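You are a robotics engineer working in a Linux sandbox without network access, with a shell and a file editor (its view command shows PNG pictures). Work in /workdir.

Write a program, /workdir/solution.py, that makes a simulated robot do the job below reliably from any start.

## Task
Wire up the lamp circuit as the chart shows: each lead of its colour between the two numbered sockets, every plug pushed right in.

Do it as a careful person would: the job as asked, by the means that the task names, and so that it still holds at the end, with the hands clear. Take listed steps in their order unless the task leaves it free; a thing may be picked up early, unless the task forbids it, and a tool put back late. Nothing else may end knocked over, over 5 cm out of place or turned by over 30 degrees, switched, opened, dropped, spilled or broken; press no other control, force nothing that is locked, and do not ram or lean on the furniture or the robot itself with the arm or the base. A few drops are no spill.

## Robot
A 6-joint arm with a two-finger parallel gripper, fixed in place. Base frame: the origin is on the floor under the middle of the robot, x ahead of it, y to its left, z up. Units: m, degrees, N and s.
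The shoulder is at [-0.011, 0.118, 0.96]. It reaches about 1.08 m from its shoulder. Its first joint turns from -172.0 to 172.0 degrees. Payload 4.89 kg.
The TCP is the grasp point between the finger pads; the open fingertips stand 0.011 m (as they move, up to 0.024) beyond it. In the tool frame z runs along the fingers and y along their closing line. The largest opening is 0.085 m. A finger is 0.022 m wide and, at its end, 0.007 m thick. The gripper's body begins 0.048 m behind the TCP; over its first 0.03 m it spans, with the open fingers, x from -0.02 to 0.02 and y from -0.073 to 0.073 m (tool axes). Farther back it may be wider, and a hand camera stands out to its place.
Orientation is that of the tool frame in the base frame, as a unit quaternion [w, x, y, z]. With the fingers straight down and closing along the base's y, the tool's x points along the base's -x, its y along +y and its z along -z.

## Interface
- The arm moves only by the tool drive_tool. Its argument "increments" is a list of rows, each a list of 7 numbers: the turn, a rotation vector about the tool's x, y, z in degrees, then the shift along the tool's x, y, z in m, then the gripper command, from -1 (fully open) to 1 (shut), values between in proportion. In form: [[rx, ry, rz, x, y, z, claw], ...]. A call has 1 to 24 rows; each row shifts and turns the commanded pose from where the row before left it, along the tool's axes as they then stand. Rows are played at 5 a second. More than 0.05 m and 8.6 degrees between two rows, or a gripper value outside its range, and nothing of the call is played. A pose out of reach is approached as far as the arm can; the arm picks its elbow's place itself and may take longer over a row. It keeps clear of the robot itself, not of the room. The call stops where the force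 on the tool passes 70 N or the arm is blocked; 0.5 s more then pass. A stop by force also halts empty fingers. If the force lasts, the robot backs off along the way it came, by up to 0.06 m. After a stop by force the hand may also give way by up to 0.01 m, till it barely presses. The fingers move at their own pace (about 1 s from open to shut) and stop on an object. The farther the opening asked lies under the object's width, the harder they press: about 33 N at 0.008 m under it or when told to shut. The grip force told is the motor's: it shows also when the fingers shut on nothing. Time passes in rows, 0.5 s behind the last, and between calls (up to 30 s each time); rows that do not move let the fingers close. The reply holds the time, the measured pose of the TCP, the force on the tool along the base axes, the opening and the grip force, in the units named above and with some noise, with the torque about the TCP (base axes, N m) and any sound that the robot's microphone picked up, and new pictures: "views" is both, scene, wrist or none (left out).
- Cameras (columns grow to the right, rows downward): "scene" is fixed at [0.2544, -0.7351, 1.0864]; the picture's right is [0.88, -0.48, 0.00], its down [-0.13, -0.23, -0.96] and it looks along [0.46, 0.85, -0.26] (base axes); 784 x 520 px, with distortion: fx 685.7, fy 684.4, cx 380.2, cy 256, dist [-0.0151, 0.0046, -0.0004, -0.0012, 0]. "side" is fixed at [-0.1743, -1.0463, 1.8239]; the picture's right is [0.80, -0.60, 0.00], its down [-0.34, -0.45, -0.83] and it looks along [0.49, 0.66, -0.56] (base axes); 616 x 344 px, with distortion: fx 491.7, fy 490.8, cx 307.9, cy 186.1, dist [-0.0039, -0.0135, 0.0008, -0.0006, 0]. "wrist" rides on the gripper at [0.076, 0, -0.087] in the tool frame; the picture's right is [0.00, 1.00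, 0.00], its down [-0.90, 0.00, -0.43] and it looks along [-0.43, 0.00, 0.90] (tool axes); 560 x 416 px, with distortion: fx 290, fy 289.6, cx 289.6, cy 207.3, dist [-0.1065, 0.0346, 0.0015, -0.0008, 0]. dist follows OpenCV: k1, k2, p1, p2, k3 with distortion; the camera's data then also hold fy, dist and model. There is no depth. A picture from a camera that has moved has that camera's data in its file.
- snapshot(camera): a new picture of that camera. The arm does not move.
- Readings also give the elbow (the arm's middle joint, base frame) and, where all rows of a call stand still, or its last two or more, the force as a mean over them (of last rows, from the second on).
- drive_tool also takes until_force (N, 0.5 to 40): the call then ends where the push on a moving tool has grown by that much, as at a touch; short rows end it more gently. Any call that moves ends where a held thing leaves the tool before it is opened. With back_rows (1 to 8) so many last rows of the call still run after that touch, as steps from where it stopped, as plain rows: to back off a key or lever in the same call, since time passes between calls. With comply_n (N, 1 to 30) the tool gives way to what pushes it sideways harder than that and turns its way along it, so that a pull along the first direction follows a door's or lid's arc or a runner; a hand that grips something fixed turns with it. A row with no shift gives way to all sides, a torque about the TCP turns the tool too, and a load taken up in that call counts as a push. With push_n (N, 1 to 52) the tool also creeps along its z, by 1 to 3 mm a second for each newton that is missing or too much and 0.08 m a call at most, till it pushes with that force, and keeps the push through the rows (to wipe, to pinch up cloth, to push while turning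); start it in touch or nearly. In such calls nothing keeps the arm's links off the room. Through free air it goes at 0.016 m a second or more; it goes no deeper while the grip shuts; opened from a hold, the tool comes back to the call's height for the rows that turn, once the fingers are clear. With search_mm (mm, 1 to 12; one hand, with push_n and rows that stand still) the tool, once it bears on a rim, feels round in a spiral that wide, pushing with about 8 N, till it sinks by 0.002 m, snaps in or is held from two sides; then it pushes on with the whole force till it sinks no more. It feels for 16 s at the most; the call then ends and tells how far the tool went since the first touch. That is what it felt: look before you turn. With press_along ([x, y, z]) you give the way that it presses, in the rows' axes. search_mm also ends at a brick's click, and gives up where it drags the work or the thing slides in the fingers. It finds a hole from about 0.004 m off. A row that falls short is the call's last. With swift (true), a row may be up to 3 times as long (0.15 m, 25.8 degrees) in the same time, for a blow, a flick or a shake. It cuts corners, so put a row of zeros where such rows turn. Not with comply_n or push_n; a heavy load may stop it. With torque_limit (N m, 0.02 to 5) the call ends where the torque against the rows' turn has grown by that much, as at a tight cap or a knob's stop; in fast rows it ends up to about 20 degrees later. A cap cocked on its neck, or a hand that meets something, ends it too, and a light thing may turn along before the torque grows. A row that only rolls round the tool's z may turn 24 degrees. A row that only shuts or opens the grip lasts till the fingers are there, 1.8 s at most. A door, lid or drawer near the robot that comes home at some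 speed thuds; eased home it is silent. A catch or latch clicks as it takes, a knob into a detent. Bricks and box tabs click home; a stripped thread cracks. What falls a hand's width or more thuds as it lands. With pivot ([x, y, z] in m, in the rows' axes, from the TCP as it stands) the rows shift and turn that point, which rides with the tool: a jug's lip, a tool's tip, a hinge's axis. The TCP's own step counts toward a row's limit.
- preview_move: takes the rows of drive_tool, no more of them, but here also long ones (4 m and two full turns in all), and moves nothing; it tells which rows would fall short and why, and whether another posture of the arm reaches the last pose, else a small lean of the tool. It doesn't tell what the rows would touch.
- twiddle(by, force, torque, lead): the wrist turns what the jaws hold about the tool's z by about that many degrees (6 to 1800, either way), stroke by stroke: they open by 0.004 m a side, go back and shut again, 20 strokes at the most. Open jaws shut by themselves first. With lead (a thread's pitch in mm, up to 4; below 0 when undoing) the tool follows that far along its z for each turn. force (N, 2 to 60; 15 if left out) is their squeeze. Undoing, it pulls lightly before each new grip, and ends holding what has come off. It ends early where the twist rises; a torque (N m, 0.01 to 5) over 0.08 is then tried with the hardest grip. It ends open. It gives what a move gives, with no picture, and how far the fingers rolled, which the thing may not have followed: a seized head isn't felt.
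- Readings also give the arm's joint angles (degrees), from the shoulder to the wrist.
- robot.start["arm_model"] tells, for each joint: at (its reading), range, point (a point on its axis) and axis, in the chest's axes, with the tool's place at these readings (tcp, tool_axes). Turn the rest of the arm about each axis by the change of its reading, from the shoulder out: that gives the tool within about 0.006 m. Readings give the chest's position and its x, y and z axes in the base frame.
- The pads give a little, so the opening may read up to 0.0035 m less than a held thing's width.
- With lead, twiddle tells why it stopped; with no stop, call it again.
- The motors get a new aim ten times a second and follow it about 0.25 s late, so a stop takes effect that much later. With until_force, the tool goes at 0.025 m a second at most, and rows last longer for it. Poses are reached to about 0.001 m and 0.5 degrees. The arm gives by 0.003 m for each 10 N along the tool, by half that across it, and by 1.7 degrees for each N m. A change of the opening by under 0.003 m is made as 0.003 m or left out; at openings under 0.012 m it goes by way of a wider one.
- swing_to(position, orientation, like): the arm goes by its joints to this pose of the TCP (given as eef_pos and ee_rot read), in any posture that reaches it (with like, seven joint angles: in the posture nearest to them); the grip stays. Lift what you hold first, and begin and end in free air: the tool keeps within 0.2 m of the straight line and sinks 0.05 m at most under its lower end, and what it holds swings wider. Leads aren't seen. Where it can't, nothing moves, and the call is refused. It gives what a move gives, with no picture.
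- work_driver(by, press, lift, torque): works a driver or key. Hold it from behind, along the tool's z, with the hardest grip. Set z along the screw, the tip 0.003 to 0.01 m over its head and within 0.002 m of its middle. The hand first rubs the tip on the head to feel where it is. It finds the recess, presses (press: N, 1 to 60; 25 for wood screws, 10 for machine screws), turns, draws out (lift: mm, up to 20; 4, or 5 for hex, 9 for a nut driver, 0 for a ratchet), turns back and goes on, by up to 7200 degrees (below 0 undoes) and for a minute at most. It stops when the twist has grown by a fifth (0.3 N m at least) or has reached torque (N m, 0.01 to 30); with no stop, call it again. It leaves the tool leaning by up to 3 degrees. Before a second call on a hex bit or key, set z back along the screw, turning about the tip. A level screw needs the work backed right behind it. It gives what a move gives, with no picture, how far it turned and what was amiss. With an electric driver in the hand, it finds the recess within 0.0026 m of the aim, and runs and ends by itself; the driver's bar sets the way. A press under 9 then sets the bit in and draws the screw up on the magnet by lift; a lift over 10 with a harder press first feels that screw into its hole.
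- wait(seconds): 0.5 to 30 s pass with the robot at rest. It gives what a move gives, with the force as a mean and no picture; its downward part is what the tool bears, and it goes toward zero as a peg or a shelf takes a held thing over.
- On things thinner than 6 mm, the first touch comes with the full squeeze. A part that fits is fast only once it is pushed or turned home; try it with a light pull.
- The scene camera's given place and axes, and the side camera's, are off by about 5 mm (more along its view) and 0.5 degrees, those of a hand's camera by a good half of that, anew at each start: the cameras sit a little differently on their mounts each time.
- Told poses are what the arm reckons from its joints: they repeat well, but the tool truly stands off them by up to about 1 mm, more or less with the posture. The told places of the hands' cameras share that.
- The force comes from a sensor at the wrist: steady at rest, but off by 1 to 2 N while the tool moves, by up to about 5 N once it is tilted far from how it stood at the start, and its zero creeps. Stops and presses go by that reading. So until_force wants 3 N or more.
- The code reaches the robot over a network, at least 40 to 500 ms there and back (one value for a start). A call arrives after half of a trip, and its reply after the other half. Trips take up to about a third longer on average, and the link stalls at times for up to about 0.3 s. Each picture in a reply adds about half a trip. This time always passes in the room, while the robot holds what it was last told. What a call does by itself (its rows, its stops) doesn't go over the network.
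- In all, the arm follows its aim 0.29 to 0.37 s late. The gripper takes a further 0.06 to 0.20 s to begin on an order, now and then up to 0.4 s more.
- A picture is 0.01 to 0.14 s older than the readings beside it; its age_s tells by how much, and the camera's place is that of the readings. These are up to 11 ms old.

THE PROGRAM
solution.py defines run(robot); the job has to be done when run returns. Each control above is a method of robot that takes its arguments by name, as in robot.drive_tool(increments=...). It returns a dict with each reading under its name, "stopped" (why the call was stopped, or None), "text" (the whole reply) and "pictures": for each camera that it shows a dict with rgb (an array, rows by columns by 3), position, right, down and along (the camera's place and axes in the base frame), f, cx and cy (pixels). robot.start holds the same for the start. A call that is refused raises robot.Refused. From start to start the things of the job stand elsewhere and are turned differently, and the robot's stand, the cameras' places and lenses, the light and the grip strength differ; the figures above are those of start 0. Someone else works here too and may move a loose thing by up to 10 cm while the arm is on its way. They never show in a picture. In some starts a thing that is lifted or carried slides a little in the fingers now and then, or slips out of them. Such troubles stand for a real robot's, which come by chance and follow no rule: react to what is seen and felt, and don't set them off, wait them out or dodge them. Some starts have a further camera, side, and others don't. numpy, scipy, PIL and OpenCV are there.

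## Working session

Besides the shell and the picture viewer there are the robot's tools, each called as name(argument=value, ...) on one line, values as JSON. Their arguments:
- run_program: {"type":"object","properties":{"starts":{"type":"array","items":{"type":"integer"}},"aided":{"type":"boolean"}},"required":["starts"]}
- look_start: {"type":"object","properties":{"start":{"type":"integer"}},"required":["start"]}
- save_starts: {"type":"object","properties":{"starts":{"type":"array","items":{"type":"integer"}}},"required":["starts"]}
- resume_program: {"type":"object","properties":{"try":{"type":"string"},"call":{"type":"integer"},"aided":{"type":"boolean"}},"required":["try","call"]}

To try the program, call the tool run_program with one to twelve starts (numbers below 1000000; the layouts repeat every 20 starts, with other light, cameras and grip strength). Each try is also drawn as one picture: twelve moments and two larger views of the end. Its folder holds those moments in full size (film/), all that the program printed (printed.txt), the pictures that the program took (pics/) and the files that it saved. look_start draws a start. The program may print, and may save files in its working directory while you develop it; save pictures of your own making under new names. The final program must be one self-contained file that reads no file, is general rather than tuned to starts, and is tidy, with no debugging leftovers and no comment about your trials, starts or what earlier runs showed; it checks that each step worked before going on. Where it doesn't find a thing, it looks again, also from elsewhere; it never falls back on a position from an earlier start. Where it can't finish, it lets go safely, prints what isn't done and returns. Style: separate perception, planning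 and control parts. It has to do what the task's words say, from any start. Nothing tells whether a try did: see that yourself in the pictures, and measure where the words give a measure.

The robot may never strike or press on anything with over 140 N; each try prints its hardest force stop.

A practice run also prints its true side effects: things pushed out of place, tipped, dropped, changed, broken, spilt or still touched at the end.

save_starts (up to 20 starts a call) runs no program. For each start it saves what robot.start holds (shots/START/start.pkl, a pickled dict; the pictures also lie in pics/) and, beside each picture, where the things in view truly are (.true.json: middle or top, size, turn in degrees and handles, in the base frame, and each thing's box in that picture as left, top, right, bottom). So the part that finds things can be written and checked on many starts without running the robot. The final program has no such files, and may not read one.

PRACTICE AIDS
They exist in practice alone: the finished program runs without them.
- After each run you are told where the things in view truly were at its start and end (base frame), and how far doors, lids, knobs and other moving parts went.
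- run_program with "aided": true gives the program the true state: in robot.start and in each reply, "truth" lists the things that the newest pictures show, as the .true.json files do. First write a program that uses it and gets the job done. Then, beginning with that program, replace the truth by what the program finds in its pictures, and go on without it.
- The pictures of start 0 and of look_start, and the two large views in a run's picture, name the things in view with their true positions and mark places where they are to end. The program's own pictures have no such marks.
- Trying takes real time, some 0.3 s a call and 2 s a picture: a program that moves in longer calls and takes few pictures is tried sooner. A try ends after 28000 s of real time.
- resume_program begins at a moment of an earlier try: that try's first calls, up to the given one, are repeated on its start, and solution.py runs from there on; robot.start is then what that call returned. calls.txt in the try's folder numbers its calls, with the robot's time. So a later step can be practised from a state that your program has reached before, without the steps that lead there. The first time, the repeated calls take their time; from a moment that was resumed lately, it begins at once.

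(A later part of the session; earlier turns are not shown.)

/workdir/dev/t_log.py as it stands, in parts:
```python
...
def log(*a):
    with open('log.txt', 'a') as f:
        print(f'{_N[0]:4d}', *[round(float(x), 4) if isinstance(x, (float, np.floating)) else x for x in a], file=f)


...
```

```bash
cd /workdir && cat > dev/brief.py <<'EOF'
import sys,re
def nums(l): return [float(x) for x in re.findall(r'-?\d+\.?\d*(?:e-?\d+)?',l)]
def brief(run,only_bad=False):
    lines=[];cur=''
    for l in open(f'/workdir/runs/{run}/log.txt'):
        n=l.split()[0]; w=l.split()[1]; f=nums(l)[1:]; rest=' '.join(l.split()[2:])
        if w=='==': 
            if cur: lines.append(cur)
            cur=''
        elif w=='leads':
            m=l.split('| move')[1]; g=nums(m)
            singles=re.findall(r'([a-z]{3})1:',l.split('|')[0])
            cur+=f"{n} "+(m.split("'")[1][:3]+f'({g[0]:.0f},{g[1]:.0f},{g[2]:.0f})>{g[3]:.0f}' if g else 'none')+(' SINGLE'+','.join(singles) if singles else '')
        elif w=='fit': cur+=(f' z{f[2]:.0f}p{f[4]:.0f}' if f[4] or abs(f[2]-6)>0.2 else '')+(f' ag{f[5]}' if f[5]<0.7 else '')
        elif w=='grip': cur+=' r'+(l.split(' r')[-1].split()[0] if ' r' in l else 'None')+(' b'+l.split(' b')[-1].strip() if ' b' in l and not l.strip().endswith('b0') else '')
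        elif w=='clear': cur+=' CLEAR '+' '.join(l.split()[-3:])
        elif w=='take': cur+=f' TAKE{f[:3]}' if abs(f[2])>2 or max(abs(f[0]),abs(f[1]))>1.8 else ''
        elif w=='shut': cur+=f' w{f[0]*1e3:.1f}' if not 0.012<f[0]<0.013 else ''
        elif w=='sight': cur+=f' SIGHT{f}' if abs(f[0])>1.5 or abs(f[2])>1.5 or abs(f[4])>3 or f[5]<0.6 else ''
        elif w=='ring': cur+=' noring' if not f else (f' ring{f[0]}' if abs(f[0])>1 else '')
        elif w=='front': cur+=f' FRONT{f[1:3]}' if max(abs(f[1]),abs(f[2]))>0.9 else ''
        elif w=='enter': cur+=f' ENTER{f[:3]}' if f[0]<4 else ''
        elif w=='search': cur+=f' SEARCH{f[:3]}'
        elif w=='push': last=f
        elif w=='in': cur+=f' in{last[1]:.0f}/{-last[4]:.0f}N'+('' if 'True' in l else ' NOSNAP')
        elif w=='!': cur+='' if 'snap None' in l else ' !'+n+' '+rest[:75]
        elif w=='spot': pass
        else: cur+=f' {w.upper()} '+rest[:90]
    lines.append(cur)
    for c in lines:
        if not only_bad or re.search(r'[A-Z]{3}|!',c): print(c)
if __name__=='__main__':
    bad='-b' in sys.argv
    for r in sys.argv[1:]:
        if r!='-b': print('##',r); brief(r,bad)
EOF
python3 dev/brief.py 010_start0 010_start3 010_start4
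```

```text
## 010_start0
18 blu(-167,-291,-32)>12 r0.0 in18/19N
49 blu(-189,-331,-38)>14 r0.0 in17/15N
79 gre(-100,195,-20)>13 r0.0 HAUL [-115. -160.] in17/17N
116 gre(-142,-122,26)>10 z9p-4 r0.0 in18/23N
148 red(-124,323,92)>3 r27.1 CLEAR s-88 r0.0 b0 w2.3
168 red(-157,302,54)>3 r31.3 CLEAR s-83 r0.0 b0 w2.0
188 red(-166,264,50)>3 r17.9 CLEAR s-68 r0.0 b0 w2.0
208 red(-139,198,-4)>2 r3.1 CLEAR s8 r0.0 b0
228 red(-136,265,4)>2 r0.0 in18/16N
258 red(-122,197,-20)>3 r0.0 in18/14N
288 red(-139,138,15)>1 r0.0 ENTER[1.4, 0.1, -0.7] !307 None stopped in row 4: it sank and bears again, or is held from two sides;  SEARCH[13.6, 0.5, -0.1] in18/12N
319 red(-127,98,-54)>5 r0.0 SIGHT[1.8, 0.7, 0.3, -0.3, 0.9, 1.0] in18/19N
350 bla(-187,-68,-13)>4 r0.0 in18/14N
381 bla(-261,-79,-77)>7 r0.0 in18/17N
411 yel(-173,-167,-22)>8 r0.0 b23 in18/17N
443 yel(-186,-258,-50)>11 r5.3 b30 CLEAR s-68 r0.0 b74 w2.9
465 yel(-229,-194,-50)>11 r0.0 b19 in17/17N
497 yel(-71,1,-6)>9 r1.0 b24 FAILED [-99.1 -86.9 55. ] 0.0125 [0.2 1.2 0.2] stopped in row 11: the force on the tool changed b
 !517 None stopped in row 4: the force on the tool passed its limit at 87 N (the  !519 None stopped in row 4: the force on the tool passed its limit at 87 N (the 522 yel(-63,49,10)>6 r0.0 ENTER[2.1, 0.1, 0.2] !541 None stopped in row 4: it sank and bears again, or is held from two sides;  SEARCH[12.1, 0.2, 0.1] in18/17N
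554 none SINGLEyel
## 010_start3
18 gre(-110,193,12)>13 z8p0 r0.0 HAUL [-130. -160.] ENTER[-0.4, -0.1, 0.4] !43 None stopped in row 4: it sank and bears again, or is held from two sides;  SEARCH[11.6, 0.1, 0.7] in16/17N
55 gre(-145,-150,28)>10 SINGLEred r0.0 in17/17N
85 red(-112,133,2)>2 r17.1 CLEAR s12 r0.0 b0
105 red(-85,272,40)>3 r55.8 CLEAR s-153 r2.2 b0 TAKE[0.3, 0.7, 5.8]
125 red(-74,247,24)>2 r39.5 CLEAR s-93 r3.4 b0 w2.9
149 red(-115,314,19)>3 r60.7 CLEAR s-88 r0.8 b0 w2.9
169 red(-118,262,32)>3 r50.0 CLEAR s-133 r0.1 b0 w2.0
193 red(-140,263,52)>3 r29.0 CLEAR s-88 r0.0 b0 w2.4
213 red(-124,234,20)>2 z8p1 r60.0 CLEAR s-123 r0.0 b74 w2.9
239 red(-194,216,-4)>2 r28.5 CLEAR s-78 r0.0 b0 w2.0
259 red(-113,89,0)>5 r0.0 in17/12N
289 red(-145,201,41)>1 r4.4 CLEAR s20 r0.0 b0
309 red(-116,231,42)>1 r0.0 in18/14N
341 bla(-112,-61,10)>4 r0.0 in17/20N
373 bla(-105,-98,-47)>7 r0.0 in17/21N
405 yel(-66,-227,-2)>8 r0.0 ENTER[0.6, -0.3, 0.6] !424 None stopped in row 4: it sank and bears again, or is held from two sides;  SEARCH[12.5, 0.2, 0.8] in17/19N
437 yel(-64,-270,-10)>11 r25.6 CLEAR s-88 r0.3 b74 w2.9
459 yel(-137,-242,-30)>11 r0.5 b15 ENTER[0.5, 0.1, 0.3] !480 None stopped in row 4: it sank and bears again, or is held from two sides;  SEARCH[11.1, 0.0, 0.6] in17/17N
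493 yel(-126,-3,34)>9 r0.0 b23 ENTER[0.8, 0.2, 0.0] !514 None stopped in row 4: it sank and bears again, or is held from two sides;  SEARCH[11.6, 0.1, 0.6] in18/19N
527 yel(-151,33,36)>6 r5.4 CLEAR s-31 r0.0 b0 w7.7
547 yel(-156,78,62)>6 r0.0 ENTER[0.3, -0.0, -0.6] !566 None stopped in row 4: it sank and bears again, or is held from two sides;  SEARCH[10.7, 0.3, 0.9] in17/20N
579 blu(-98,-341,-18)>12 r0.0 ENTER[0.6, 0.2, -0.1] !598 None stopped in row 4: it sank and bears again, or is held from two sides;  SEARCH[12.2, 0.2, 0.5] in17/21N
611 blu(-112,-384,-34)>14 r0.0 in17/20N
642 red(-182,290,20)>2 r0.0 in17/18N
672 red(-178,217,-22)>3 r5.1 w0.0
689 red(-174,202,-92)>3 r10.9 b28 SIGHT[1.8, 1.4, -0.6, -0.4, 3.4, 1.0] in19/20N
722 none
## 010_start4
18 gre(-73,226,-30)>13 r0.0 HAUL [-160. -170.] in17/13N
53 gre(-163,-178,0)>10 r0.0 FRONT[0.5, -1.2] in17/17N
83 red(-139,275,11)>3 r0.0 in18/15N
112 red(-144,331,45)>2 r0.0 in17/21N
142 red(-90,113,15)>1 r0.0 in17/15N
171 red(-93,95,-54)>5 r0.0 in18/21N
203 bla(-84,-96,-17)>4 r0.0 HAUL [-115. 45.] ENTER[0.9, 0.3, -0.4] !227 None stopped in row 4: it sank and bears again, or is held from two sides;  SEARCH[12.6, 0.5, 0.2] in18/19N
240 bla(-139,34,-32)>7 r0.0 in18/23N
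272 yel(-50,0,-2)>6 r22.1 b23 CLEAR s-20 r0.0 b23 TAKE[1.3, -0.3, 5.0]
292 yel(-50,0,-2)>6 r26.8 b23 CLEAR s-48 r0.0 b22 TAKE[0.8, -0.6, 2.6] w4.0
317 yel(-52,5,-4)>6 r22.6 CLEAR s-58 r0.4 b74 w2.8
338 yel(-55,13,2)>6 r12.0 CLEAR s-53 r0.5 b0 TAKE[1.0, -0.5, 3.2]
354 yel(-53,-44,-6)>9 r1.2 CLEAR s-20 r0.0 b0
374 yel(-114,-76,-6)>9 r0.0 ENTER[3.9, -0.1, 0.6] !393 None stopped in row 4: it sank and bears again, or is held from two sides;  SEARCH[11.4, -0.1, 0.5] in17/24N
407 yel(-91,-199,13)>8 r25.2 b51 CLEAR s-73 r0.0 b58 w2.8
429 yel(-147,-184,8)>8 r0.0 in17/16N
460 yel(-69,-243,22)>11 r0.0 in17/18N
491 blu(-66,-206,-17)>12 z9p-6 r27.9 CLEAR s-58 r4.0 b74 w2.5
516 blu(-73,-214,-24)>12 z9p-5 r15.4 CLEAR s-63 r5.4 b74 TAKE[-0.1, -0.1, 2.8] w2.5
542 blu(-122,-226,-20)>12 r28.4 CLEAR s-118 r0.0 b74 w2.5
568 blu(-167,-175,38)>12 r11.9 CLEAR s16 r0.0 b0
 !583 None stopped in row 4: the force on the tool passed its limit at 111 N (the588 blu(-176,-316,-20)>14 r0.5 ENTER[0.9, -0.2, 0.4] !607 None stopped in row 4: it sank and bears again, or is held from two sides;  SEARCH[12.0, 0.1, 0.3] in17/19N
620 yel(-54,14,2)>6 r9.9 TAKE[0.3, -0.3, 2.5] SIGHT[6.6, -0.1, -3.0, -0.1, 12.2, 1.0] !642 None stopped in row 1: the held thing left the tool; the commanded pose is  in37/0N NOSNAP
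658 blu(-190,-199,70)>12 r27.5 CLEAR s20 r0.0 b0
 !675 None stopped in row 3: the force on the tool passed its limit at 96 N (the 680 blu(-202,-216,73)>12 r0.8 b35 ENTER[3.7, -0.3, 0.5] !701 None stopped in row 4: it sank and bears again, or is held from two sides;  SEARCH[10.7, -0.3, -0.1] in17/20N
714 none
```

```bash
cd /workdir && ls && wc -l src/*.py dev/*.py && cat src/10_base.py src/20_sockets.py
```

```text
dev
main.py
pics
runs
shots
solution.py
src
start0
v
  171 src/10_base.py
   97 src/20_sockets.py
  303 src/30_leads.py
  189 src/35_fit.py
  166 src/50_plan.py
   87 src/60_hand.py
  147 src/65_skills.py
  156 src/70_job.py
   35 dev/brief.py
   25 dev/f1.py
   42 dev/f2.py
    9 dev/f3.py
   59 dev/lib0.py
   18 dev/m1.py
   16 dev/m2.py
    9 dev/m3.py
    7 dev/m4.py
   15 dev/mont.py
   93 dev/t_log.py
   12 dev/t_search.py
   14 dev/t_survey.py
   21 dev/t_tol.py
   57 dev/u.py
 1748 total
"""Wire up the lamp circuit: seven leads, fourteen plugs, as the chart shows.

Parts: apparatus, geometry, perception, planning, control, job. Units: m, degrees, N.
"""
import itertools
import re
from collections import Counter
from dataclasses import dataclass, field, replace
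from functools import cached_property

import cv2
import numpy as np
from scipy import ndimage
from scipy.optimize import least_squares
from scipy.spatial.transform import Rotation

# ======================================================================== apparatus

COLOURS = ("red", "yellow", "green", "blue", "black")
# Colours as multiples of the bench top's colour, which cancels light and colour cast.
LEAD_RGB = np.array([[1.22, 0.33, 0.36], [1.63, 1.19, 0.40], [0.43, 0.70, 0.46],
                     [0.34, 0.50, 1.03], [0.37, 0.32, 0.38]], np.float32)

# Sockets 1 to 14 on the fronts of the boxes: ring colour and distance from socket 1.
RING_COLOURS = ("yellow", "yellow", "red", "black", "red", "black", "yellow", "yellow",
                "yellow", "yellow", "yellow", "yellow", "red", "black")
SOCKET_SPACING = np.array([0, 52, 119, 171, 238, 290, 357, 409, 472.5, 505.5, 538.5, 571.5, 635, 687]) / 1000
SOCKET_HEIGHT = 0.026
RING_RADIUS = 0.008

# The chart: each lead's colour and its two sockets.
CHART = (("red", 3, 2), ("red", 1, 5), ("yellow", 6, 9), ("yellow", 11, 8), ("black", 7, 4),
         ("green", 10, 13), ("blue", 12, 14))

# A plug along its axis, from the middle of its body.
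BODY_HALF = 0.0168
BODY_RADIUS = 0.006
PIN_TIP = 0.0343
PIN_RADIUS = 0.002
SLEEVE_END = -0.028
SLEEVE_SECTIONS = ((-0.021, 0.0035), (-0.023, 0.0032), (-0.025, 0.0029))
CABLE_RADIUS = 0.0018
CABLE_LENGTH = 0.40

# The boxes and the chart seen from the side: (from this far behind the fronts, this high).
BOX_PROFILE = ((-0.003, 0.052), (0.012, 0.100), (0.075, 0.450))

# The hand.
ARM_REACH = 1.08
FULL_OPENING = 0.085
FINGER_REACH = 0.0243
FINGER_HALF_WIDTH = 0.011
FINGER_THICKNESS = 0.0075
LARGEST_YAW = 125.0

# ======================================================================== geometry

UP = np.array([0.0, 0.0, 1.0])
AHEAD = np.array([1.0, 0.0, 0.0])
FINGERS_DOWN = np.diag([-1.0, 1.0, -1.0])


def heading(yaw, pitch=0.0):
    """Unit vector of a direction."""
    yaw, pitch = np.radians([yaw, pitch])
    return np.array([np.cos(yaw) * np.cos(pitch), np.sin(yaw) * np.cos(pitch), np.sin(pitch)])


def bearing(vector):
    return float(np.degrees(np.arctan2(vector[1], vector[0])))


def wrap(angle):
    return (angle + 180.0) % 360.0 - 180.0


def attitude(yaw, pitch=0.0):
    """The turn that takes x to a direction, without roll."""
    return Rotation.from_euler("ZY", [yaw, -pitch], degrees=True).as_matrix()


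def hand_axes(yaw, tilt=0.0):
    """Tool axes with the fingers down, facing along yaw, and raised forward by tilt."""
    return attitude(yaw, tilt) @ FINGERS_DOWN


def sample(image, pixels):
    """Bilinear values of an image at pixels given as (..., 2) columns and rows."""
    pixels = np.asarray(pixels, np.float32)
    flat = pixels.reshape(-1, 2)
    padded = np.resize(flat, (-(-len(flat) // 1024), 1024, 2)) if len(flat) > 1024 else flat[None]
    values = cv2.remap(image, padded, None, cv2.INTER_LINEAR, borderMode=cv2.BORDER_REPLICATE)
    return values.reshape(-1, *image.shape[2:])[:len(flat)].reshape(pixels.shape[:-1] + image.shape[2:])


class View:
    """A picture of the hand camera. mount corrects the told place: a turn and a shift."""

    def __init__(self, picture, mount=np.zeros(6)):
        self.rgb = np.asarray(picture["rgb"], np.float32)
        self.focal = np.array([picture["f"], picture.get("fy", picture["f"])], float)
        self.centre = np.array([picture["cx"], picture["cy"]], float)
        self.dist = np.array(picture.get("dist", np.zeros(5)), float)
        self.told_position = np.array(picture["position"], float)
        u, _, vt = np.linalg.svd(np.array([picture["right"], picture["down"], picture["along"]], float).T)
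        self.told_axes = u @ vt
        self.set_mount(mount)

    @cached_property
    def tint(self):
        """Median colour of the pale green bench top; where too little of it shows, an estimate."""
        pixels = cv2.blur(self.rgb, (5, 5)).reshape(-1, 3)
        r, g, b = pixels.T
        bench = (g > 1.04 * r) & (g > 1.04 * b) & (g < 1.35 * r) & (g < 1.4 * b) & (g > 70)
        if bench.sum() < 3000:
            return max(np.percentile(g, 70), 1.0) * np.array([0.88, 1.0, 0.86])
        return np.median(pixels[bench], axis=0)

    def set_mount(self, mount):
        self.axes = self.told_axes @ Rotation.from_rotvec(mount[:3]).as_matrix()
        self.position = self.told_position + self.told_axes @ mount[3:]

    def project(self, points):
        local = (np.asarray(points, float) - self.position) @ self.axes
        depth = np.maximum(local[..., 2], 1e-3)
        x, y = np.clip(local[..., 0] / depth, -2, 2), np.clip(local[..., 1] / depth, -2, 2)
        k1, k2, p1, p2, k3 = self.dist
        r2 = x * x + y * y
        gain = 1 + r2 * (k1 + r2 * (k2 + r2 * k3))
        bent = np.stack([x * gain + 2 * p1 * x * y + p2 * (r2 + 2 * x * x),
                         y * gain + p1 * (r2 + 2 * y * y) + 2 * p2 * x * y], -1)
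        return bent * self.focal + self.centre

    def rays(self, pixels):
        matrix = np.array([[self.focal[0], 0, self.centre[0]], [0, self.focal[1], self.centre[1]], [0, 0, 1]])
        flat = cv2.undistortPointsIter(np.asarray(pixels, float).reshape(-1, 1, 2), matrix, self.dist,
                                       None, None, (cv2.TERM_CRITERIA_COUNT, 20, 0)).reshape(-1, 2)
        rays = np.c_[flat, np.ones(len(flat))] @ self.axes.T
        return rays / np.linalg.norm(rays, axis=1, keepdims=True)

    def shows(self, pixels, margin=2):
        rows, columns = self.rgb.shape[:2]
        return ((pixels[..., 0] >= margin) & (pixels[..., 0] < columns - margin)
                & (pixels[..., 1] >= margin) & (pixels[..., 1] < rows - margin))


@dataclass
class Row:
    """The row of boxes. Its frame lies on the bench: x into the sockets, y to the left."""
    middle: np.ndarray
    yaw: float
    offsets: np.ndarray = field(default_factory=lambda: SOCKET_SPACING[-1] / 2 - SOCKET_SPACING)

    @property
    def axes(self):
        return np.column_stack([heading(self.yaw), heading(self.yaw + 90), UP])

    @property
    def origin(self):
        return self.middle - SOCKET_HEIGHT * UP

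    def to_base(self, points):
        return self.origin + np.asarray(points, float) @ self.axes.T

    def from_base(self, points):
        return (np.asarray(points, float) - self.origin) @ self.axes

    @property
    def sockets(self):
        return self.middle + np.outer(self.offsets, heading(self.yaw + 90))


# ======================================================================== perception: sockets


def ring_maps(view):
    """How much each pixel looks like a small yellow, red or black spot."""
    r, g, b = (view.rgb / view.tint).transpose(2, 0, 1)
    planes = {"yellow": np.minimum(0.75 * r, g) - b, "red": 0.5 * (r - 1.3 * g), "black": -0.5 * r}
    return {name: cv2.GaussianBlur(plane, (0, 0), 1.5) - cv2.GaussianBlur(plane, (0, 0), 4.0)
            for name, plane in planes.items()}


def find_row(view):
    """The row's rough place from one far picture: pairs of yellow spots vote for the pattern."""
    maps = ring_maps(view)
    peaks = (maps["yellow"] == ndimage.maximum_filter(maps["yellow"], 7)) & (maps["yellow"] > 0.025)
    pixels = np.argwhere(peaks)[:, ::-1]
    rays = view.rays(pixels) if len(pixels) else np.zeros((0, 3))
    rays = rays[rays[:, 2] < -0.2]
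    floor = rays / -rays[:, 2:]
    left, right = np.nonzero(floor[:, None, 1] - floor[None, :, 1] > 0.2)
    span = floor[right] - floor[left]
    length = np.linalg.norm(span, axis=1)
    best, best_score = None, 0.55
    for i, j in ((0, 11), (1, 10), (0, 7), (1, 6), (6, 11)):
        drop = (SOCKET_SPACING[j] - SOCKET_SPACING[i]) / length
        keep = (drop > 0.12) & (drop < 0.5) & (np.abs(span[:, 0]) < 0.7 * length)
        if not keep.any():
            continue
        way = span[keep] / length[keep, None]
        first = view.position + floor[left[keep]] * drop[keep, None]
        points = first[:, None] + (SOCKET_SPACING - SOCKET_SPACING[i])[None, :, None] * way[:, None]
        spots = view.project(points)
        hits = np.stack([sample(maps[name], spots[:, k]) for k, name in enumerate(RING_COLOURS)], 1)
        between = sample(maps["yellow"], (spots[:, 1:] + spots[:, :-1]) / 2)
        score = ((np.clip(hits / 0.05, -1, 1) * view.shows(spots)).mean(1)
                 - np.clip(between / 0.05, 0, 1).mean(1))
        score[np.linalg.norm(points.mean(1)[:, :2], axis=1) > ARM_REACH] = 0
        k = int(np.argmax(score))
        if score[k] > best_score:
            best_score = score[k]
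            best = Row((points[k, 0] + points[k, -1]) / 2, bearing(way[k]) + 90)
    return best


def find_ring(view, row, socket, reach):
    """Pixel of a socket's middle, sought within reach of where it is expected, or None."""
    cell = 0.0004
    half, rim = int((0.011 + reach) / cell), int(0.0105 / cell)
    steps = np.arange(-half, half + 1) * cell
    across = row.axes[:, 1]
    pixels = view.project(socket + steps[None, :, None] * across + steps[:, None, None] * UP)
    if not view.shows(pixels).all():
        return None
    patch = sample(np.ascontiguousarray(view.rgb[..., 2]), pixels)
    radius = np.hypot(*np.mgrid[-rim:rim + 1, -rim:rim + 1]) * cell
    template = np.clip((radius - RING_RADIUS) / 0.0015, -1, 1).astype(np.float32)
    mask = ((radius > 0.0045) & (radius < 0.0105)).astype(np.float32)
    match = np.nan_to_num(cv2.matchTemplate(patch, template, cv2.TM_CCOEFF_NORMED, mask=mask), posinf=0)
    i, j = np.unravel_index(np.argmax(match), match.shape)
    if match[i, j] < 0.88 or min(i, j) == 0 or max(i, j) == len(match) - 1:
        return None
    up, left = (k + rim - half + (a - c) / (2 * (a - 2 * b + c))
                for k, (a, b, c) in ((i, match[i - 1:i + 2, j]), (j, match[i, j - 1:j + 2])))
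    return view.project(socket + cell * (left * across + up * UP))


def adjust_row(views, row):
    """Fit the row, each socket and the camera's mount to the rings in near pictures."""
    nominal, mount = row.offsets, np.zeros(6)
    guess = np.r_[mount, row.middle, row.yaw, np.zeros(len(nominal))]
    spread = np.r_[np.full(3, 0.006), np.full(3, 0.003), np.full(3, 0.05), 5.0, np.full(len(nominal), 0.002)]

    def unpack(values):
        for view in views:
            view.set_mount(values[:6])
        return Row(values[6:9], values[9], nominal + values[10:])

    def errors(scaled, seen):
        sockets = unpack(guess + scaled * spread).sockets
        pixels = [view.project(sockets)[k] - pixel for view, k, pixel in seen]
        return np.r_[np.ravel(pixels) / 0.4, scaled]

    scaled = np.zeros(len(guess))
    for reach in (0.012, 0.004):
        seen = [(view, k, find_ring(view, row, socket, reach))
                for view in views for k, socket in enumerate(row.sockets)]
        seen = [entry for entry in seen if entry[2] is not None]
        if len(seen) < 20:
            return None
        fit = least_squares(errors, scaled, args=(seen,), loss="soft_l1", f_scale=2.0)
        scaled = fit.x
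        row = unpack(guess + scaled * spread)
    if len({k for _, k, _ in seen}) < len(nominal) or np.median(np.abs(fit.fun)) > 2:
        return None
    return row, (guess + scaled * spread)[:6]
```

```bash
cd /workdir && cat src/60_hand.py src/65_skills.py
```

```text
# ======================================================================== control: the hand


class Hand:
    """Straight moves in the row's frame. The robot adds up steps, so the aim is kept here too."""

    def __init__(self, robot):
        self.robot, self.reply = robot, robot.start
        self.row = Row(SOCKET_HEIGHT * UP, 0.0)
        self.mount = np.zeros(6)
        self.opening = FULL_OPENING
        self.sounds = []
        self.aim = self._measured()

    @property
    def position(self):
        return self.row.from_base(self._measured()[0])

    @property
    def turn(self):
        """The hand's turn away from fingers down and facing the sockets."""
        return self.row.axes.T @ self._measured()[1] @ FINGERS_DOWN

    @property
    def force(self):
        return np.array(self.reply["force"], float) @ self.row.axes

    @property
    def width(self):
        return self.reply["grip_width"]

    def _measured(self):
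        w, x, y, z = self.reply["ee_rot"]
        return np.array(self.reply["eef_pos"], float), Rotation.from_quat([x, y, z, w]).as_matrix()

    def _drive(self, steps, **options):
        claw = 1 - 2 * self.opening / FULL_OPENING
        self.reply = self.robot.drive_tool(increments=[[*map(float, step), claw] for step in steps], **options)
        self.sounds += re.findall(r"[a-z]+", str(self.reply.get("heard") or ""))
        if self.reply["stopped"]:
            self.aim = self._measured()
        return not self.reply["stopped"]

    def _move(self, goal, goal_axes, step, guard):
        position, axes = self.aim
        shift, turn = goal - position, Rotation.from_matrix(axes.T @ goal_axes).as_rotvec()
        count = int(np.ceil(max(np.linalg.norm(shift) / step, np.degrees(np.linalg.norm(turn)) / 8, 1)))
        steps = [np.r_[np.degrees(turn), shift @ axes @ Rotation.from_rotvec(turn * k / count).as_matrix()] / count
                 for k in range(count)]
        for first in range(0, count, 24):
            if not self._drive(steps[first:first + 24], **({"until_force": guard} if guard else {})):
                return False
        self.aim = goal, goal_axes
        if np.linalg.norm(self._measured()[0] - goal) > 0.02:
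            self.aim = self._measured()
            return False
        return True

    def go(self, position, yaw=0.0, tilt=0.0, step=0.045, guard=None):
        """Go straight to a pose; with guard, stop at that force. True on arrival."""
        return self._move(self.row.to_base(position), self.row.axes @ hand_axes(yaw, tilt), step, guard)

    def shift(self, vector, step=0.02, guard=None):
        return self._move(self.aim[0] + self.row.axes @ vector, self.aim[1], step, guard)

    def set_opening(self, opening):
        self.opening = opening
        self._drive(np.zeros((2, 6)))

    def feel_for_hole(self, force):
        """Press ahead and feel round till the held pin sinks in."""
        ahead = self.row.axes[:, 0] @ self.aim[1]
        self._drive(np.zeros((4, 6)), push_n=force, search_mm=5, press_along=ahead.tolist())
        self.aim = self._measured()

    def look(self):
        self._drive(np.zeros((1, 6)), views="wrist")
        return View(self.reply["pictures"]["wrist"], self.mount)

    def in_hand(self, plug):
        """A plug's pose relative to the hand."""
        return plug.moved(self.turn.T, -self.turn.T @ self.position)

    def in_row(self, held):
        return held.moved(self.turn, self.position)


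# ======================================================================== control: handling plugs

HOVER = 0.085
CARRY = 0.055
LANE = -0.10
SNAG_FORCE = 6


def holds_plug(hand):
    return 0.0095 < hand.width < 0.014


def let_go(hand):
    """Open a little and rise straight up."""
    hand.set_opening(max(hand.width + 0.008, 0.013))
    if not hand.shift(max(HOVER - hand.position[2], 0.02) * UP, guard=12):
        hand.shift(np.array([-0.015, 0, -0.003]), guard=12)
        hand.shift(max(HOVER - hand.position[2], 0.02) * UP, guard=12)


def take(hand, grip):
    """Lower the fingers round a plug or cable and shut them. False if they are stopped or hold the wrong thing."""
    hand.opening = grip.opening
    above = np.r_[grip.position[:2], max(0.065, grip.position[2] + 0.02)]
    if not (hand.go(above + 0.025 * UP, grip.yaw) and hand.go(above, grip.yaw, step=0.015)):
        return False
    near_bench = grip.position + 0.016 * UP
    hand.go(near_bench + above - hand.position, grip.yaw, guard=4)
    touch = 0.0 if grip.on_body else 0.003
    hand.shift(grip.position - touch * UP - hand.position, step=0.003, guard=4)
    log('take', (hand.position - grip.position) * 1000, hand.force)
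    if hand.position[2] > grip.position[2] + 0.003:
        let_go(hand)
        return False
    hand.set_opening(0.0)
    log('shut', hand.width, hand.force)
    if holds_plug(hand) if grip.on_body else 0.0006 < hand.width < 0.009:
        return True
    let_go(hand)
    return False


def lift_out(hand, grip):
    """Draw what is held back from under anything that lies across it, then lift it."""
    back = -heading(grip.way) * min(grip.retreat, max(hand.position[0] + 0.31, 0) / max(heading(grip.way)[0], 0.01))
    if grip.retreat and not (hand.shift(0.0015 * UP) and hand.shift(back, guard=SNAG_FORCE)):
        return False
    return hand.shift((CARRY - hand.position[2]) * UP, guard=SNAG_FORCE)


def follow(hand, path, yaw=0.0):
    """Carry something through points; False where it snags or is lost."""
    return all(hand.go(point, yaw, step=0.01, guard=SNAG_FORCE) for point in path)


def lay_down(hand, grip, held, spot, yaw):
    """Put the held plug's middle on a spot, last drawing it backward so that it trails straight."""
    hand_yaw = float(np.clip(grip.yaw + wrap(yaw - held.yaw - grip.yaw), -LARGEST_YAW, LARGEST_YAW))
    place = np.r_[spot - (attitude(hand_yaw) @ held.middle)[:2], CARRY]
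    place[0] = np.clip(place[0], -0.32, LANE)
    ahead = 0.0 if grip.on_body else 0.015
    follow(hand, [place + ahead * heading(hand_yaw + held.yaw)], hand_yaw)
    here = hand.position - ahead * heading(hand_yaw + held.yaw)
    hand.shift(np.r_[here[:2], FINGER_REACH + 0.002] - hand.position, step=0.004, guard=4)
    let_go(hand)


def carry_path(start, socket_side):
    """A low way to a socket: the lead stays flat on the bench and so keeps its shape."""
    return [np.array([min(start[0], LANE), start[1], CARRY]), np.array([LANE, socket_side, CARRY])]


def haul_path(start, socket_side, landing):
    """A way high enough for the whole lead to hang free, which then lays its other plug on landing."""
    high = CABLE_LENGTH + 0.08
    return [np.array([-0.13, start[1], high]), np.array([landing[0] + 0.07, landing[1], high]),
            np.array([landing[0] - 0.06, landing[1], high / 2]), np.array([LANE - 0.04, socket_side, 0.10]),
            np.array([LANE, socket_side, CARRY])]


class Insertion:
    """Puts the held plug into a socket. The pin's tip is steered by the measured pose of the hand."""

    def __init__(self, hand, held, socket):
        self.hand, self.held = hand, held
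        self.hole = np.array([0.0, hand.row.offsets[socket], SOCKET_HEIGHT])
        self.trim = np.zeros(3)

    @property
    def tip(self):
        return self.hand.in_row(self.held).point(PIN_TIP) - self.hole

    def pose(self, depth):
        yaw, tilt = -self.held.yaw, -self.held.pitch
        return self.hole + depth * AHEAD + self.trim - attitude(yaw, tilt) @ self.held.point(PIN_TIP), yaw, tilt

    def go(self, depth, **options):
        return self.hand.go(*self.pose(depth), **options)

    def sight(self):
        """See how the plug lies in the fingers and where the socket is beside its pin."""
        hand = self.hand
        if not self.go(-0.035, step=0.01, guard=SNAG_FORCE) and np.abs(self.tip + 0.035 * AHEAD).max() > 0.005:
            return False
        view = hand.look()
        plug, agreement = measure_held(view, hand.row, hand.in_row(self.held))
        log('sight', (hand.in_hand(plug).middle - self.held.middle) * 1000, round(hand.in_hand(plug).yaw, 1), round(hand.in_hand(plug).pitch - self.held.pitch, 1), round(agreement, 2))
        if agreement > 0.45:
            self.held = hand.in_hand(plug)
        ring = ring_beside_pin(view, hand.row, self.hole)
        log('ring', ring and round(ring * 1000, 1))
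        self.hole[1] += ring or 0.0
        position, yaw, tilt = self.pose(PIN_TIP - BODY_HALF)
        return holds_plug(hand) and abs(tilt) < 30 and clears_boxes(position, hand_axes(yaw, tilt), hand.width)

    def enter(self):
        for depth in (-0.010, -0.006, -0.003):
            self.go(depth, step=0.004, guard=SNAG_FORCE)
            self.trim[1:] -= 0.8 * self.tip[1:]
        log('front', self.tip * 1000, self.trim * 1000)
        self.go(0.008, step=0.002, guard=8)
        log('enter', self.tip * 1000, self.hand.force)
        if self.tip[0] < 0.004:
            before = self.tip[0]
            self.hand.feel_for_hole(12)
            log('search', self.tip * 1000, self.hand.force)
            if self.tip[0] < max(before + 0.002, 0.003) or np.abs(self.tip[1:]).max() > 0.008:
                return False
        self.trim[1:] = self.tip[1:]
        return holds_plug(self.hand)

    def press_home(self):
        """Push till the plug snaps in, and a little more. The fingers stay off the box."""
        hand = self.hand
        hand.sounds.clear()
        depth = PIN_TIP - BODY_HALF
        for _ in range(12):
            snapped = "snap" in hand.sounds
            self.go(depth, step=0.003)
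            log('push', depth, self.tip * 1000, hand.force, hand.sounds)
            if snapped or hand.force[0] < -45 or hand.position[0] > -FINGER_HALF_WIDTH - 0.003:
                break
            depth += 0.002
        hand.shift(0.0003 * hand.force[0] * AHEAD * 0.6, step=0.003)
        return "snap" in hand.sounds
```

```bash
cd /workdir && cat src/50_plan.py src/70_job.py
```

```text
# ======================================================================== planning


@dataclass
class Move:
    """A loose plug, the lead that it belongs to, and the socket it is to go into."""
    lead: Lead
    plug: Plug
    socket: int

    @property
    def partner(self):
        return next((plug for plug in self.lead.plugs if plug is not self.plug), None)


def match_leads(leads, wires, offsets):
    """Pairs of a loose lead and the sockets it will join: the shortest ways within each colour."""
    pairs = []
    for colour in COLOURS:
        own = [lead for lead in leads if lead.plugs[0].colour == colour]
        ends = [wire[1:] for wire in wires if wire[0] == colour]
        count = min(len(own), len(ends))
        options = [list(zip(some, spans)) for some in itertools.combinations(own, count)
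                   for spans in itertools.permutations(ends, count)]
        pairs += min(options, key=lambda option: sum(
            (lead.plugs[0].middle[1] - offsets[k]) ** 2 for lead, span in option for k in span))
    return pairs


def order_leads(pairs, offsets):
    """The order in which finished loops come to lie on as few waiting leads as possible.

    A covered lead counts the more, the farther it has to travel.
    """
    harm = np.zeros((len(pairs), len(pairs)))
    for (i, (_, span)), (j, (lead, own)) in itertools.permutations(enumerate(pairs), 2):
        low, high = sorted(offsets[list(span)])
        sides = np.array([plug.middle[1] for plug in lead.plugs])
        covered = np.clip(np.minimum(sides - low, high - sides) / 0.04 + 1, 0, 1).mean()
        harm[i, j] = covered * (1 + (np.abs(offsets[list(own)] - sides.mean()).max() / 0.12) ** 2)
    order = min(itertools.permutations(range(len(pairs))), key=lambda p: np.triu(harm[np.ix_(p, p)]).sum())
    return [pairs[k] for k in order]


def first_moves(lead, span, offsets):
    """Moves that begin a lead, best first: left plug to left socket, and away from its partner."""
    if len(lead.plugs) == 1:
        return [Move(lead, lead.plugs[0], min(span, key=lambda k: abs(offsets[k] - lead.plugs[0].middle[1])))]
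    loop = np.vstack([lead.plugs[0].middle[:2], lead.cable, lead.plugs[1].middle[:2]])
    turning = np.sum(loop[:, 0] * np.roll(loop[:, 1], -1) - loop[:, 1] * np.roll(loop[:, 0], -1))
    left, right = lead.plugs if turning > 0 else lead.plugs[::-1]
    moves = [(offsets[min(span)] - right.middle[1], Move(lead, left, min(span))),
             (left.middle[1] - offsets[max(span)], Move(lead, right, max(span)))]
    return [move for _, move in sorted(moves, key=lambda entry: max(entry[0] - 0.09, 4 * (0.09 - entry[0])))]


def choose_move(leads, wires, seated, offsets, setbacks):
    """Finish a half-done lead, else begin the next one. Sockets that had setbacks wait their turn."""
    moves = []
    for lead in leads:
        if len(lead.plugs) == 2 and lead.plugs[0].socket is not None:
            span = next(wire[1:] for wire in wires if lead.plugs[0].socket in wire[1:])
            moves.append(Move(lead, lead.plugs[1], next(k for k in span if k not in seated)))
    loose = [lead for lead in leads if lead.plugs[0].socket is None]
    untouched = [wire for wire in wires if not any(k in seated for k in wire[1:])]
    for lead, span in order_leads(match_leads(loose, untouched, offsets), offsets):
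        moves += first_moves(lead, span, offsets)
    return min(moves, key=lambda move: setbacks[move.socket] // 4, default=None)


def clears_boxes(position, axes, opening):
    """Whether the hand keeps off the boxes and the chart at this pose in the row's frame."""
    half = opening / 2
    slices = [(0, 0.011, half + 0.008, FINGER_REACH), (0, 0.012, half + 0.016, 0.010), (0, 0.019, half + 0.036, -0.015),
              (0, 0.020, 0.068, -0.048), (0, 0.042, 0.065, -0.080), (0.076, 0.030, 0.030, -0.070)]
    corners = np.array([(x + a * dx, b * dy, z) for x, dx, dy, z in slices for a in (1, -1) for b in (1, -1)])
    points = position + corners @ axes.T
    return not any(((points[:, 0] > depth) & (points[:, 2] < height)).any() for depth, height in BOX_PROFILE)


@dataclass
class Grip:
    """A way to take hold from above. along is the place on the plug or, far behind, on its cable.

    way is where the lead points there; retreat is how far to draw it back before lifting it.
    """
    position: np.ndarray
    yaw: float
    way: float
    opening: float
    along: float
    risk: float
    retreat: float

    @property
    def on_body(self):
        return abs(self.along) < 0.021


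def rate_grip(near, point, yaw, opening, along, flipped=False):
    """The grip at this point of a plug or its cable, with its risk; None where the hand cannot go."""
    half, length = opening / 2, (-FINGER_HALF_WIDTH - 0.0015, FINGER_HALF_WIDTH + 0.002)
    outer = half + FINGER_THICKNESS + 0.0015
    flat = near.area(near.any, point, yaw, length, (0, outer))
    risk = (near.area(near.tall, point, yaw, length, (0, outer)) / 8
            + near.area(near.thick, point, yaw, length, (0, outer + 0.005)) / 8
            + near.area(near.fixed, point, yaw, length, (0, outer + 0.010)))
    if abs(along) < 0.021:
        tips = max(point[2] - 0.0043, 0.004 if flat > 4 else 0)
        risk += 0.3 * (flat > 4) + flat / 600
    else:
        tips = 0.0
        risk += flat / 12
    hand_yaw = wrap(yaw + 180 * flipped)
    position = np.r_[point[:2], tips + FINGER_REACH]
    if abs(hand_yaw) > LARGEST_YAW or not clears_boxes(position, hand_axes(hand_yaw), opening):
        return None
    plug = near.plug
    crossings = [t for t in np.arange(max(along + FINGER_HALF_WIDTH, SLEEVE_END), PIN_TIP, 0.004)
                 if near.area(near.tall | near.fixed, plug.point(t), plug.yaw, (0, 0.004), (0, 0.008)) > 4]
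    retreat = PIN_TIP + 0.012 - min(crossings) if crossings else 0.0
    return Grip(position, hand_yaw, yaw, opening, along, risk, retreat)


def grip_for_socket(near):
    """The best grip from which the plug can go straight into a socket, or None."""
    plug = near.plug
    grips = [rate_grip(near, plug.point(along), plug.yaw, opening, along)
             for along in np.arange(-0.016, 0.0021, 0.003) for opening in (0.021, 0.016)]
    return min((grip for grip in grips if grip and -25 < plug.pitch < 10), default=None,
               key=lambda grip: grip.risk + 25 * abs(grip.along + 0.005) + 0.1 * (grip.opening < 0.02))


def grip_for_clearing(near, tried):
    """The best grip anywhere on a plug or the first stretch of its cable that is not near a tried place."""
    plug, cable = near.plug, near.cable
    places = [(plug.point(along), plug.yaw, 0.017, along) for along in np.arange(-0.020, 0.0201, 0.004)]
    places += [(plug.point(along), plug.yaw, 0.013, along) for along in (-0.031, -0.035)]
    places += [(cable[k - 2:k + 3].mean(0), bearing(cable[k - 2] - cable[k + 2]), 0.013, SLEEVE_END - k * CABLE_STEP)
               for k in range(2, len(cable) - 2) if near.cable_shows[k - 2:k + 3].all()]
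    grips = [rate_grip(near, *place, flipped) for place in places for flipped in (False, True)]
    return min((grip for grip in grips if grip), default=None, key=lambda grip: (
        grip.risk + 10 * abs(grip.along) + abs(grip.yaw) / 400
        + sum(np.linalg.norm(grip.position[:2] - spot[:2]) < 0.012 for spot in tried)))


def free_spot(mosaic, move, wanted, avoid=None):
    """A place near wanted for the middle of a loose plug, with room for the fingers round it."""
    grid, plug, partner = mosaic.grid, move.plug, move.partner
    taken = np.uint8((mosaic.cover.sum(-1) > 0.4) | ~mosaic.top)
    grid.draw(taken, plug.point([BODY_HALF, SLEEVE_END]), 0.020, 0)
    if partner is not None:
        grid.draw(taken, move.lead.cable_from(plug)[:20], 0.008, 0)
    weight = np.float32(taken) + 2 * at_least(taken, 8)
    clutter = cv2.blur(weight, (44, 50)) + 0.4 * cv2.blur(weight, (70, 90))
    spots = grid.points[::5, ::5].reshape(-1, 2)
    anchored = partner is not None and partner.socket is not None
    allowed = (spots[:, 0] > (-0.25 if anchored else -0.22)) & (spots[:, 0] < -0.11) & (np.abs(spots[:, 1]) < 0.38)
    if anchored:
        allowed &= np.linalg.norm(spots - partner.point(SLEEVE_END)[:2], axis=1) < 0.7 * CABLE_LENGTH
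    if avoid is not None:
        allowed &= np.linalg.norm(spots - avoid[:2], axis=1) > 0.035
    spots = spots[allowed]
    return spots[np.argmin(grid.read(clutter, spots) + 1.2 * np.linalg.norm(spots - wanted[:2], axis=1))]


# ======================================================================== job


class Job:
    def __init__(self, robot):
        self.hand = Hand(robot)
        self.row = None
        self.wires = [(colour, a - 1, b - 1) for colour, a, b in CHART]
        self.seated = {}
        self.setbacks = Counter()
        self.tried = []

    def survey(self):
        hand = self.hand
        hand.go([0.48, 0.05, 1.05], 0, 40)
        hand.row = find_row(hand.look())
        views = []
        for side, yaw, tilt, back, up in ((0.24, -25, 35, 0.10, 0.12), (0.22, 30, 5, 0.08, 0.12), (0, 0, 50, 0.11, 0.13),
                                          (-0.22, -30, 5, 0.08, 0.12), (-0.24, 25, 35, 0.10, 0.12)):
            hand.go(np.array([0, side, up]) - back * heading(yaw), yaw, tilt)
            views.append(hand.look())
        hand.row, hand.mount = adjust_row(views, hand.row)
        self.row = hand.row

    def overview(self):
        hand = self.hand
        hand.opening = FULL_OPENING
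        sheets = []
        for side in sorted((-0.3, 0.0, 0.3), key=lambda side: -side * hand.position[1]):
            hand.go([-0.235, side, 0.31])
            sheets.append(Sheet(hand.look(), self.row, WHOLE_BENCH, FULL_OPENING))
        return Mosaic(sheets)

    def seated_plugs(self):
        plugs = []
        for colour, *ends in self.wires:
            for k in ends:
                if k in self.seated:
                    plugs.append(Plug.seated(colour, self.row, k))
                    if all(e in self.seated for e in ends):
                        plugs[-1].score = 0
        return plugs

    def find_all_leads(self, mosaic):
        seated = self.seated_plugs()
        leads = []
        for colour in COLOURS:
            count = sum(c == colour and not all(k in self.seated for k in ends) for c, *ends in self.wires)
            if count:
                leads += find_leads(mosaic, colour, seated, count)
        return leads

    def near_views(self, point, yaw):
        """Two near pictures of a point, from left and right of a line through it."""
        hand, views = self.hand, []
        left = heading(yaw + 90)
        for side in sorted((-0.035, 0.035), key=lambda side: -side * (hand.position - point) @ left):
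            spot = point + side * left
            hand.go([min(spot[0] + 0.015, -0.035), spot[1], HOVER])
            views.append(hand.look())
        return views

    def surroundings(self, views, plug, middle):
        grid = Grid.around(middle, 0.12, height=CABLE_RADIUS)
        return Surroundings([Sheet(view, self.row, grid, FULL_OPENING) for view in views], plug, self.seated_plugs())

    def inspect(self, plug):
        """The plug's exact pose and what lies round it, or None if it is no longer there."""
        views = self.near_views(plug.middle, plug.yaw)
        sheets = [Sheet(view, self.row, Grid.around(plug.middle, 0.07), FULL_OPENING) for view in views]
        guesses = [found for sheet in sheets for found in find_plugs(Mosaic([sheet]), plug.colour, self.seated_plugs())
                   if np.linalg.norm(found.middle - plug.middle) < 0.02]
        fits = [measure_loose(views, self.row, guess) for guess in guesses + [plug]]
        plug, agreement = max(fits, key=lambda fit: fit[1] - 20 * max(np.linalg.norm((fit[0].middle - plug.middle)[:2]) - 0.008, 0))
        log('fit', plug.middle * 1000, round(plug.yaw, 1), round(plug.pitch, 1), round(agreement, 2))
        return self.surroundings(views, plug, plug.middle) if agreement > 0.35 else None

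    def clear(self, near, mosaic, move):
        """Move a plug that cannot be gripped where it lies to a free place."""
        hand, plug = self.hand, near.plug
        grip = grip_for_clearing(near, self.tried)
        if grip is None or grip.risk > 1:
            middle = np.r_[near.cable[8], 0]
            far = self.surroundings(self.near_views(middle, bearing(near.cable[4] - near.cable[12])), plug, middle)
            grip = min(filter(None, (grip, grip_for_clearing(far, self.tried))), key=lambda g: g.risk, default=None)
            show_near(far, [None, grip])
        if grip is None:
            return
        log('clear', grip)
        self.tried.append(grip.position)
        if take(hand, grip):
            held = hand.in_hand(plug)
            wanted = plug.middle - grip.retreat * heading(grip.way)
            wanted[1] += np.clip(self.row.offsets[move.socket] - wanted[1], -0.03, 0.03)
            spot = free_spot(mosaic, move, wanted, avoid=plug.middle)
            log('spot', spot * 1000)
            lift_out(hand, grip)
            lay_down(hand, grip, held, spot, np.clip(plug.yaw, -25, 25))

    def plug_in(self, plug, grip, mosaic, move):
        hand, side, partner = self.hand, self.row.offsets[move.socket], move.partner
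        if not take(hand, grip):
            return False
        held = hand.in_hand(plug)
        held = replace(held, middle=held.middle * (1, 0, 1), yaw=0.0)
        insertion = Insertion(hand, held, move.socket)
        if lift_out(hand, grip):
            path = carry_path(hand.position, side)
            if partner is not None and partner.socket is None and abs(partner.middle[1] - side) > 0.3:
                other = next(k for wire in self.wires if move.socket in wire[1:] for k in wire[1:] if k != move.socket)
                landing = free_spot(mosaic, move, np.array([-0.13, self.row.offsets[other]]))
                log('haul', landing * 1000)
                path = haul_path(hand.position, side, landing)
            if follow(hand, path) and insertion.sight() and insertion.enter():
                snapped = insertion.press_home()
                let_go(hand)
                log('in', snapped)
                return True
        log('failed', hand.position * 1000, hand.width, hand.force, hand.reply['stopped'])
        if not holds_plug(hand):
            let_go(hand)
            return False
        if hand.position[0] > LANE:
            hand.shift((LANE - hand.position[0]) * AHEAD, step=0.005, guard=15)
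        lay_down(hand, replace(grip, yaw=0.0), insertion.held, free_spot(mosaic, move, hand.position), 0.0)
        return False

    def work(self):
        if self.row is None:
            self.survey()
        for cycle in range(30):
            mark(self)
            mosaic = self.overview()
            leads = self.find_all_leads(mosaic)
            move = choose_move(leads, self.wires, self.seated, self.row.offsets, self.setbacks)
            show(self, mosaic, leads, move)
            if move is None:
                break
            near = self.inspect(move.plug)
            grip = near and grip_for_socket(near)
            if near:
                show_near(near, [grip, grip_for_clearing(near, self.tried)])
                log('grip', grip)
            if grip and grip.risk < 1.2 + 3 * self.setbacks[move.socket] and self.plug_in(near.plug, grip, mosaic, move):
                self.seated[move.socket] = move.plug.colour
                self.tried = []
                continue
            if near and not (grip and grip.risk < 1.2 + 3 * self.setbacks[move.socket]):
                self.clear(near, mosaic, move)
            self.setbacks[move.socket] += 1


def run(robot):
    Job(robot).work()
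```

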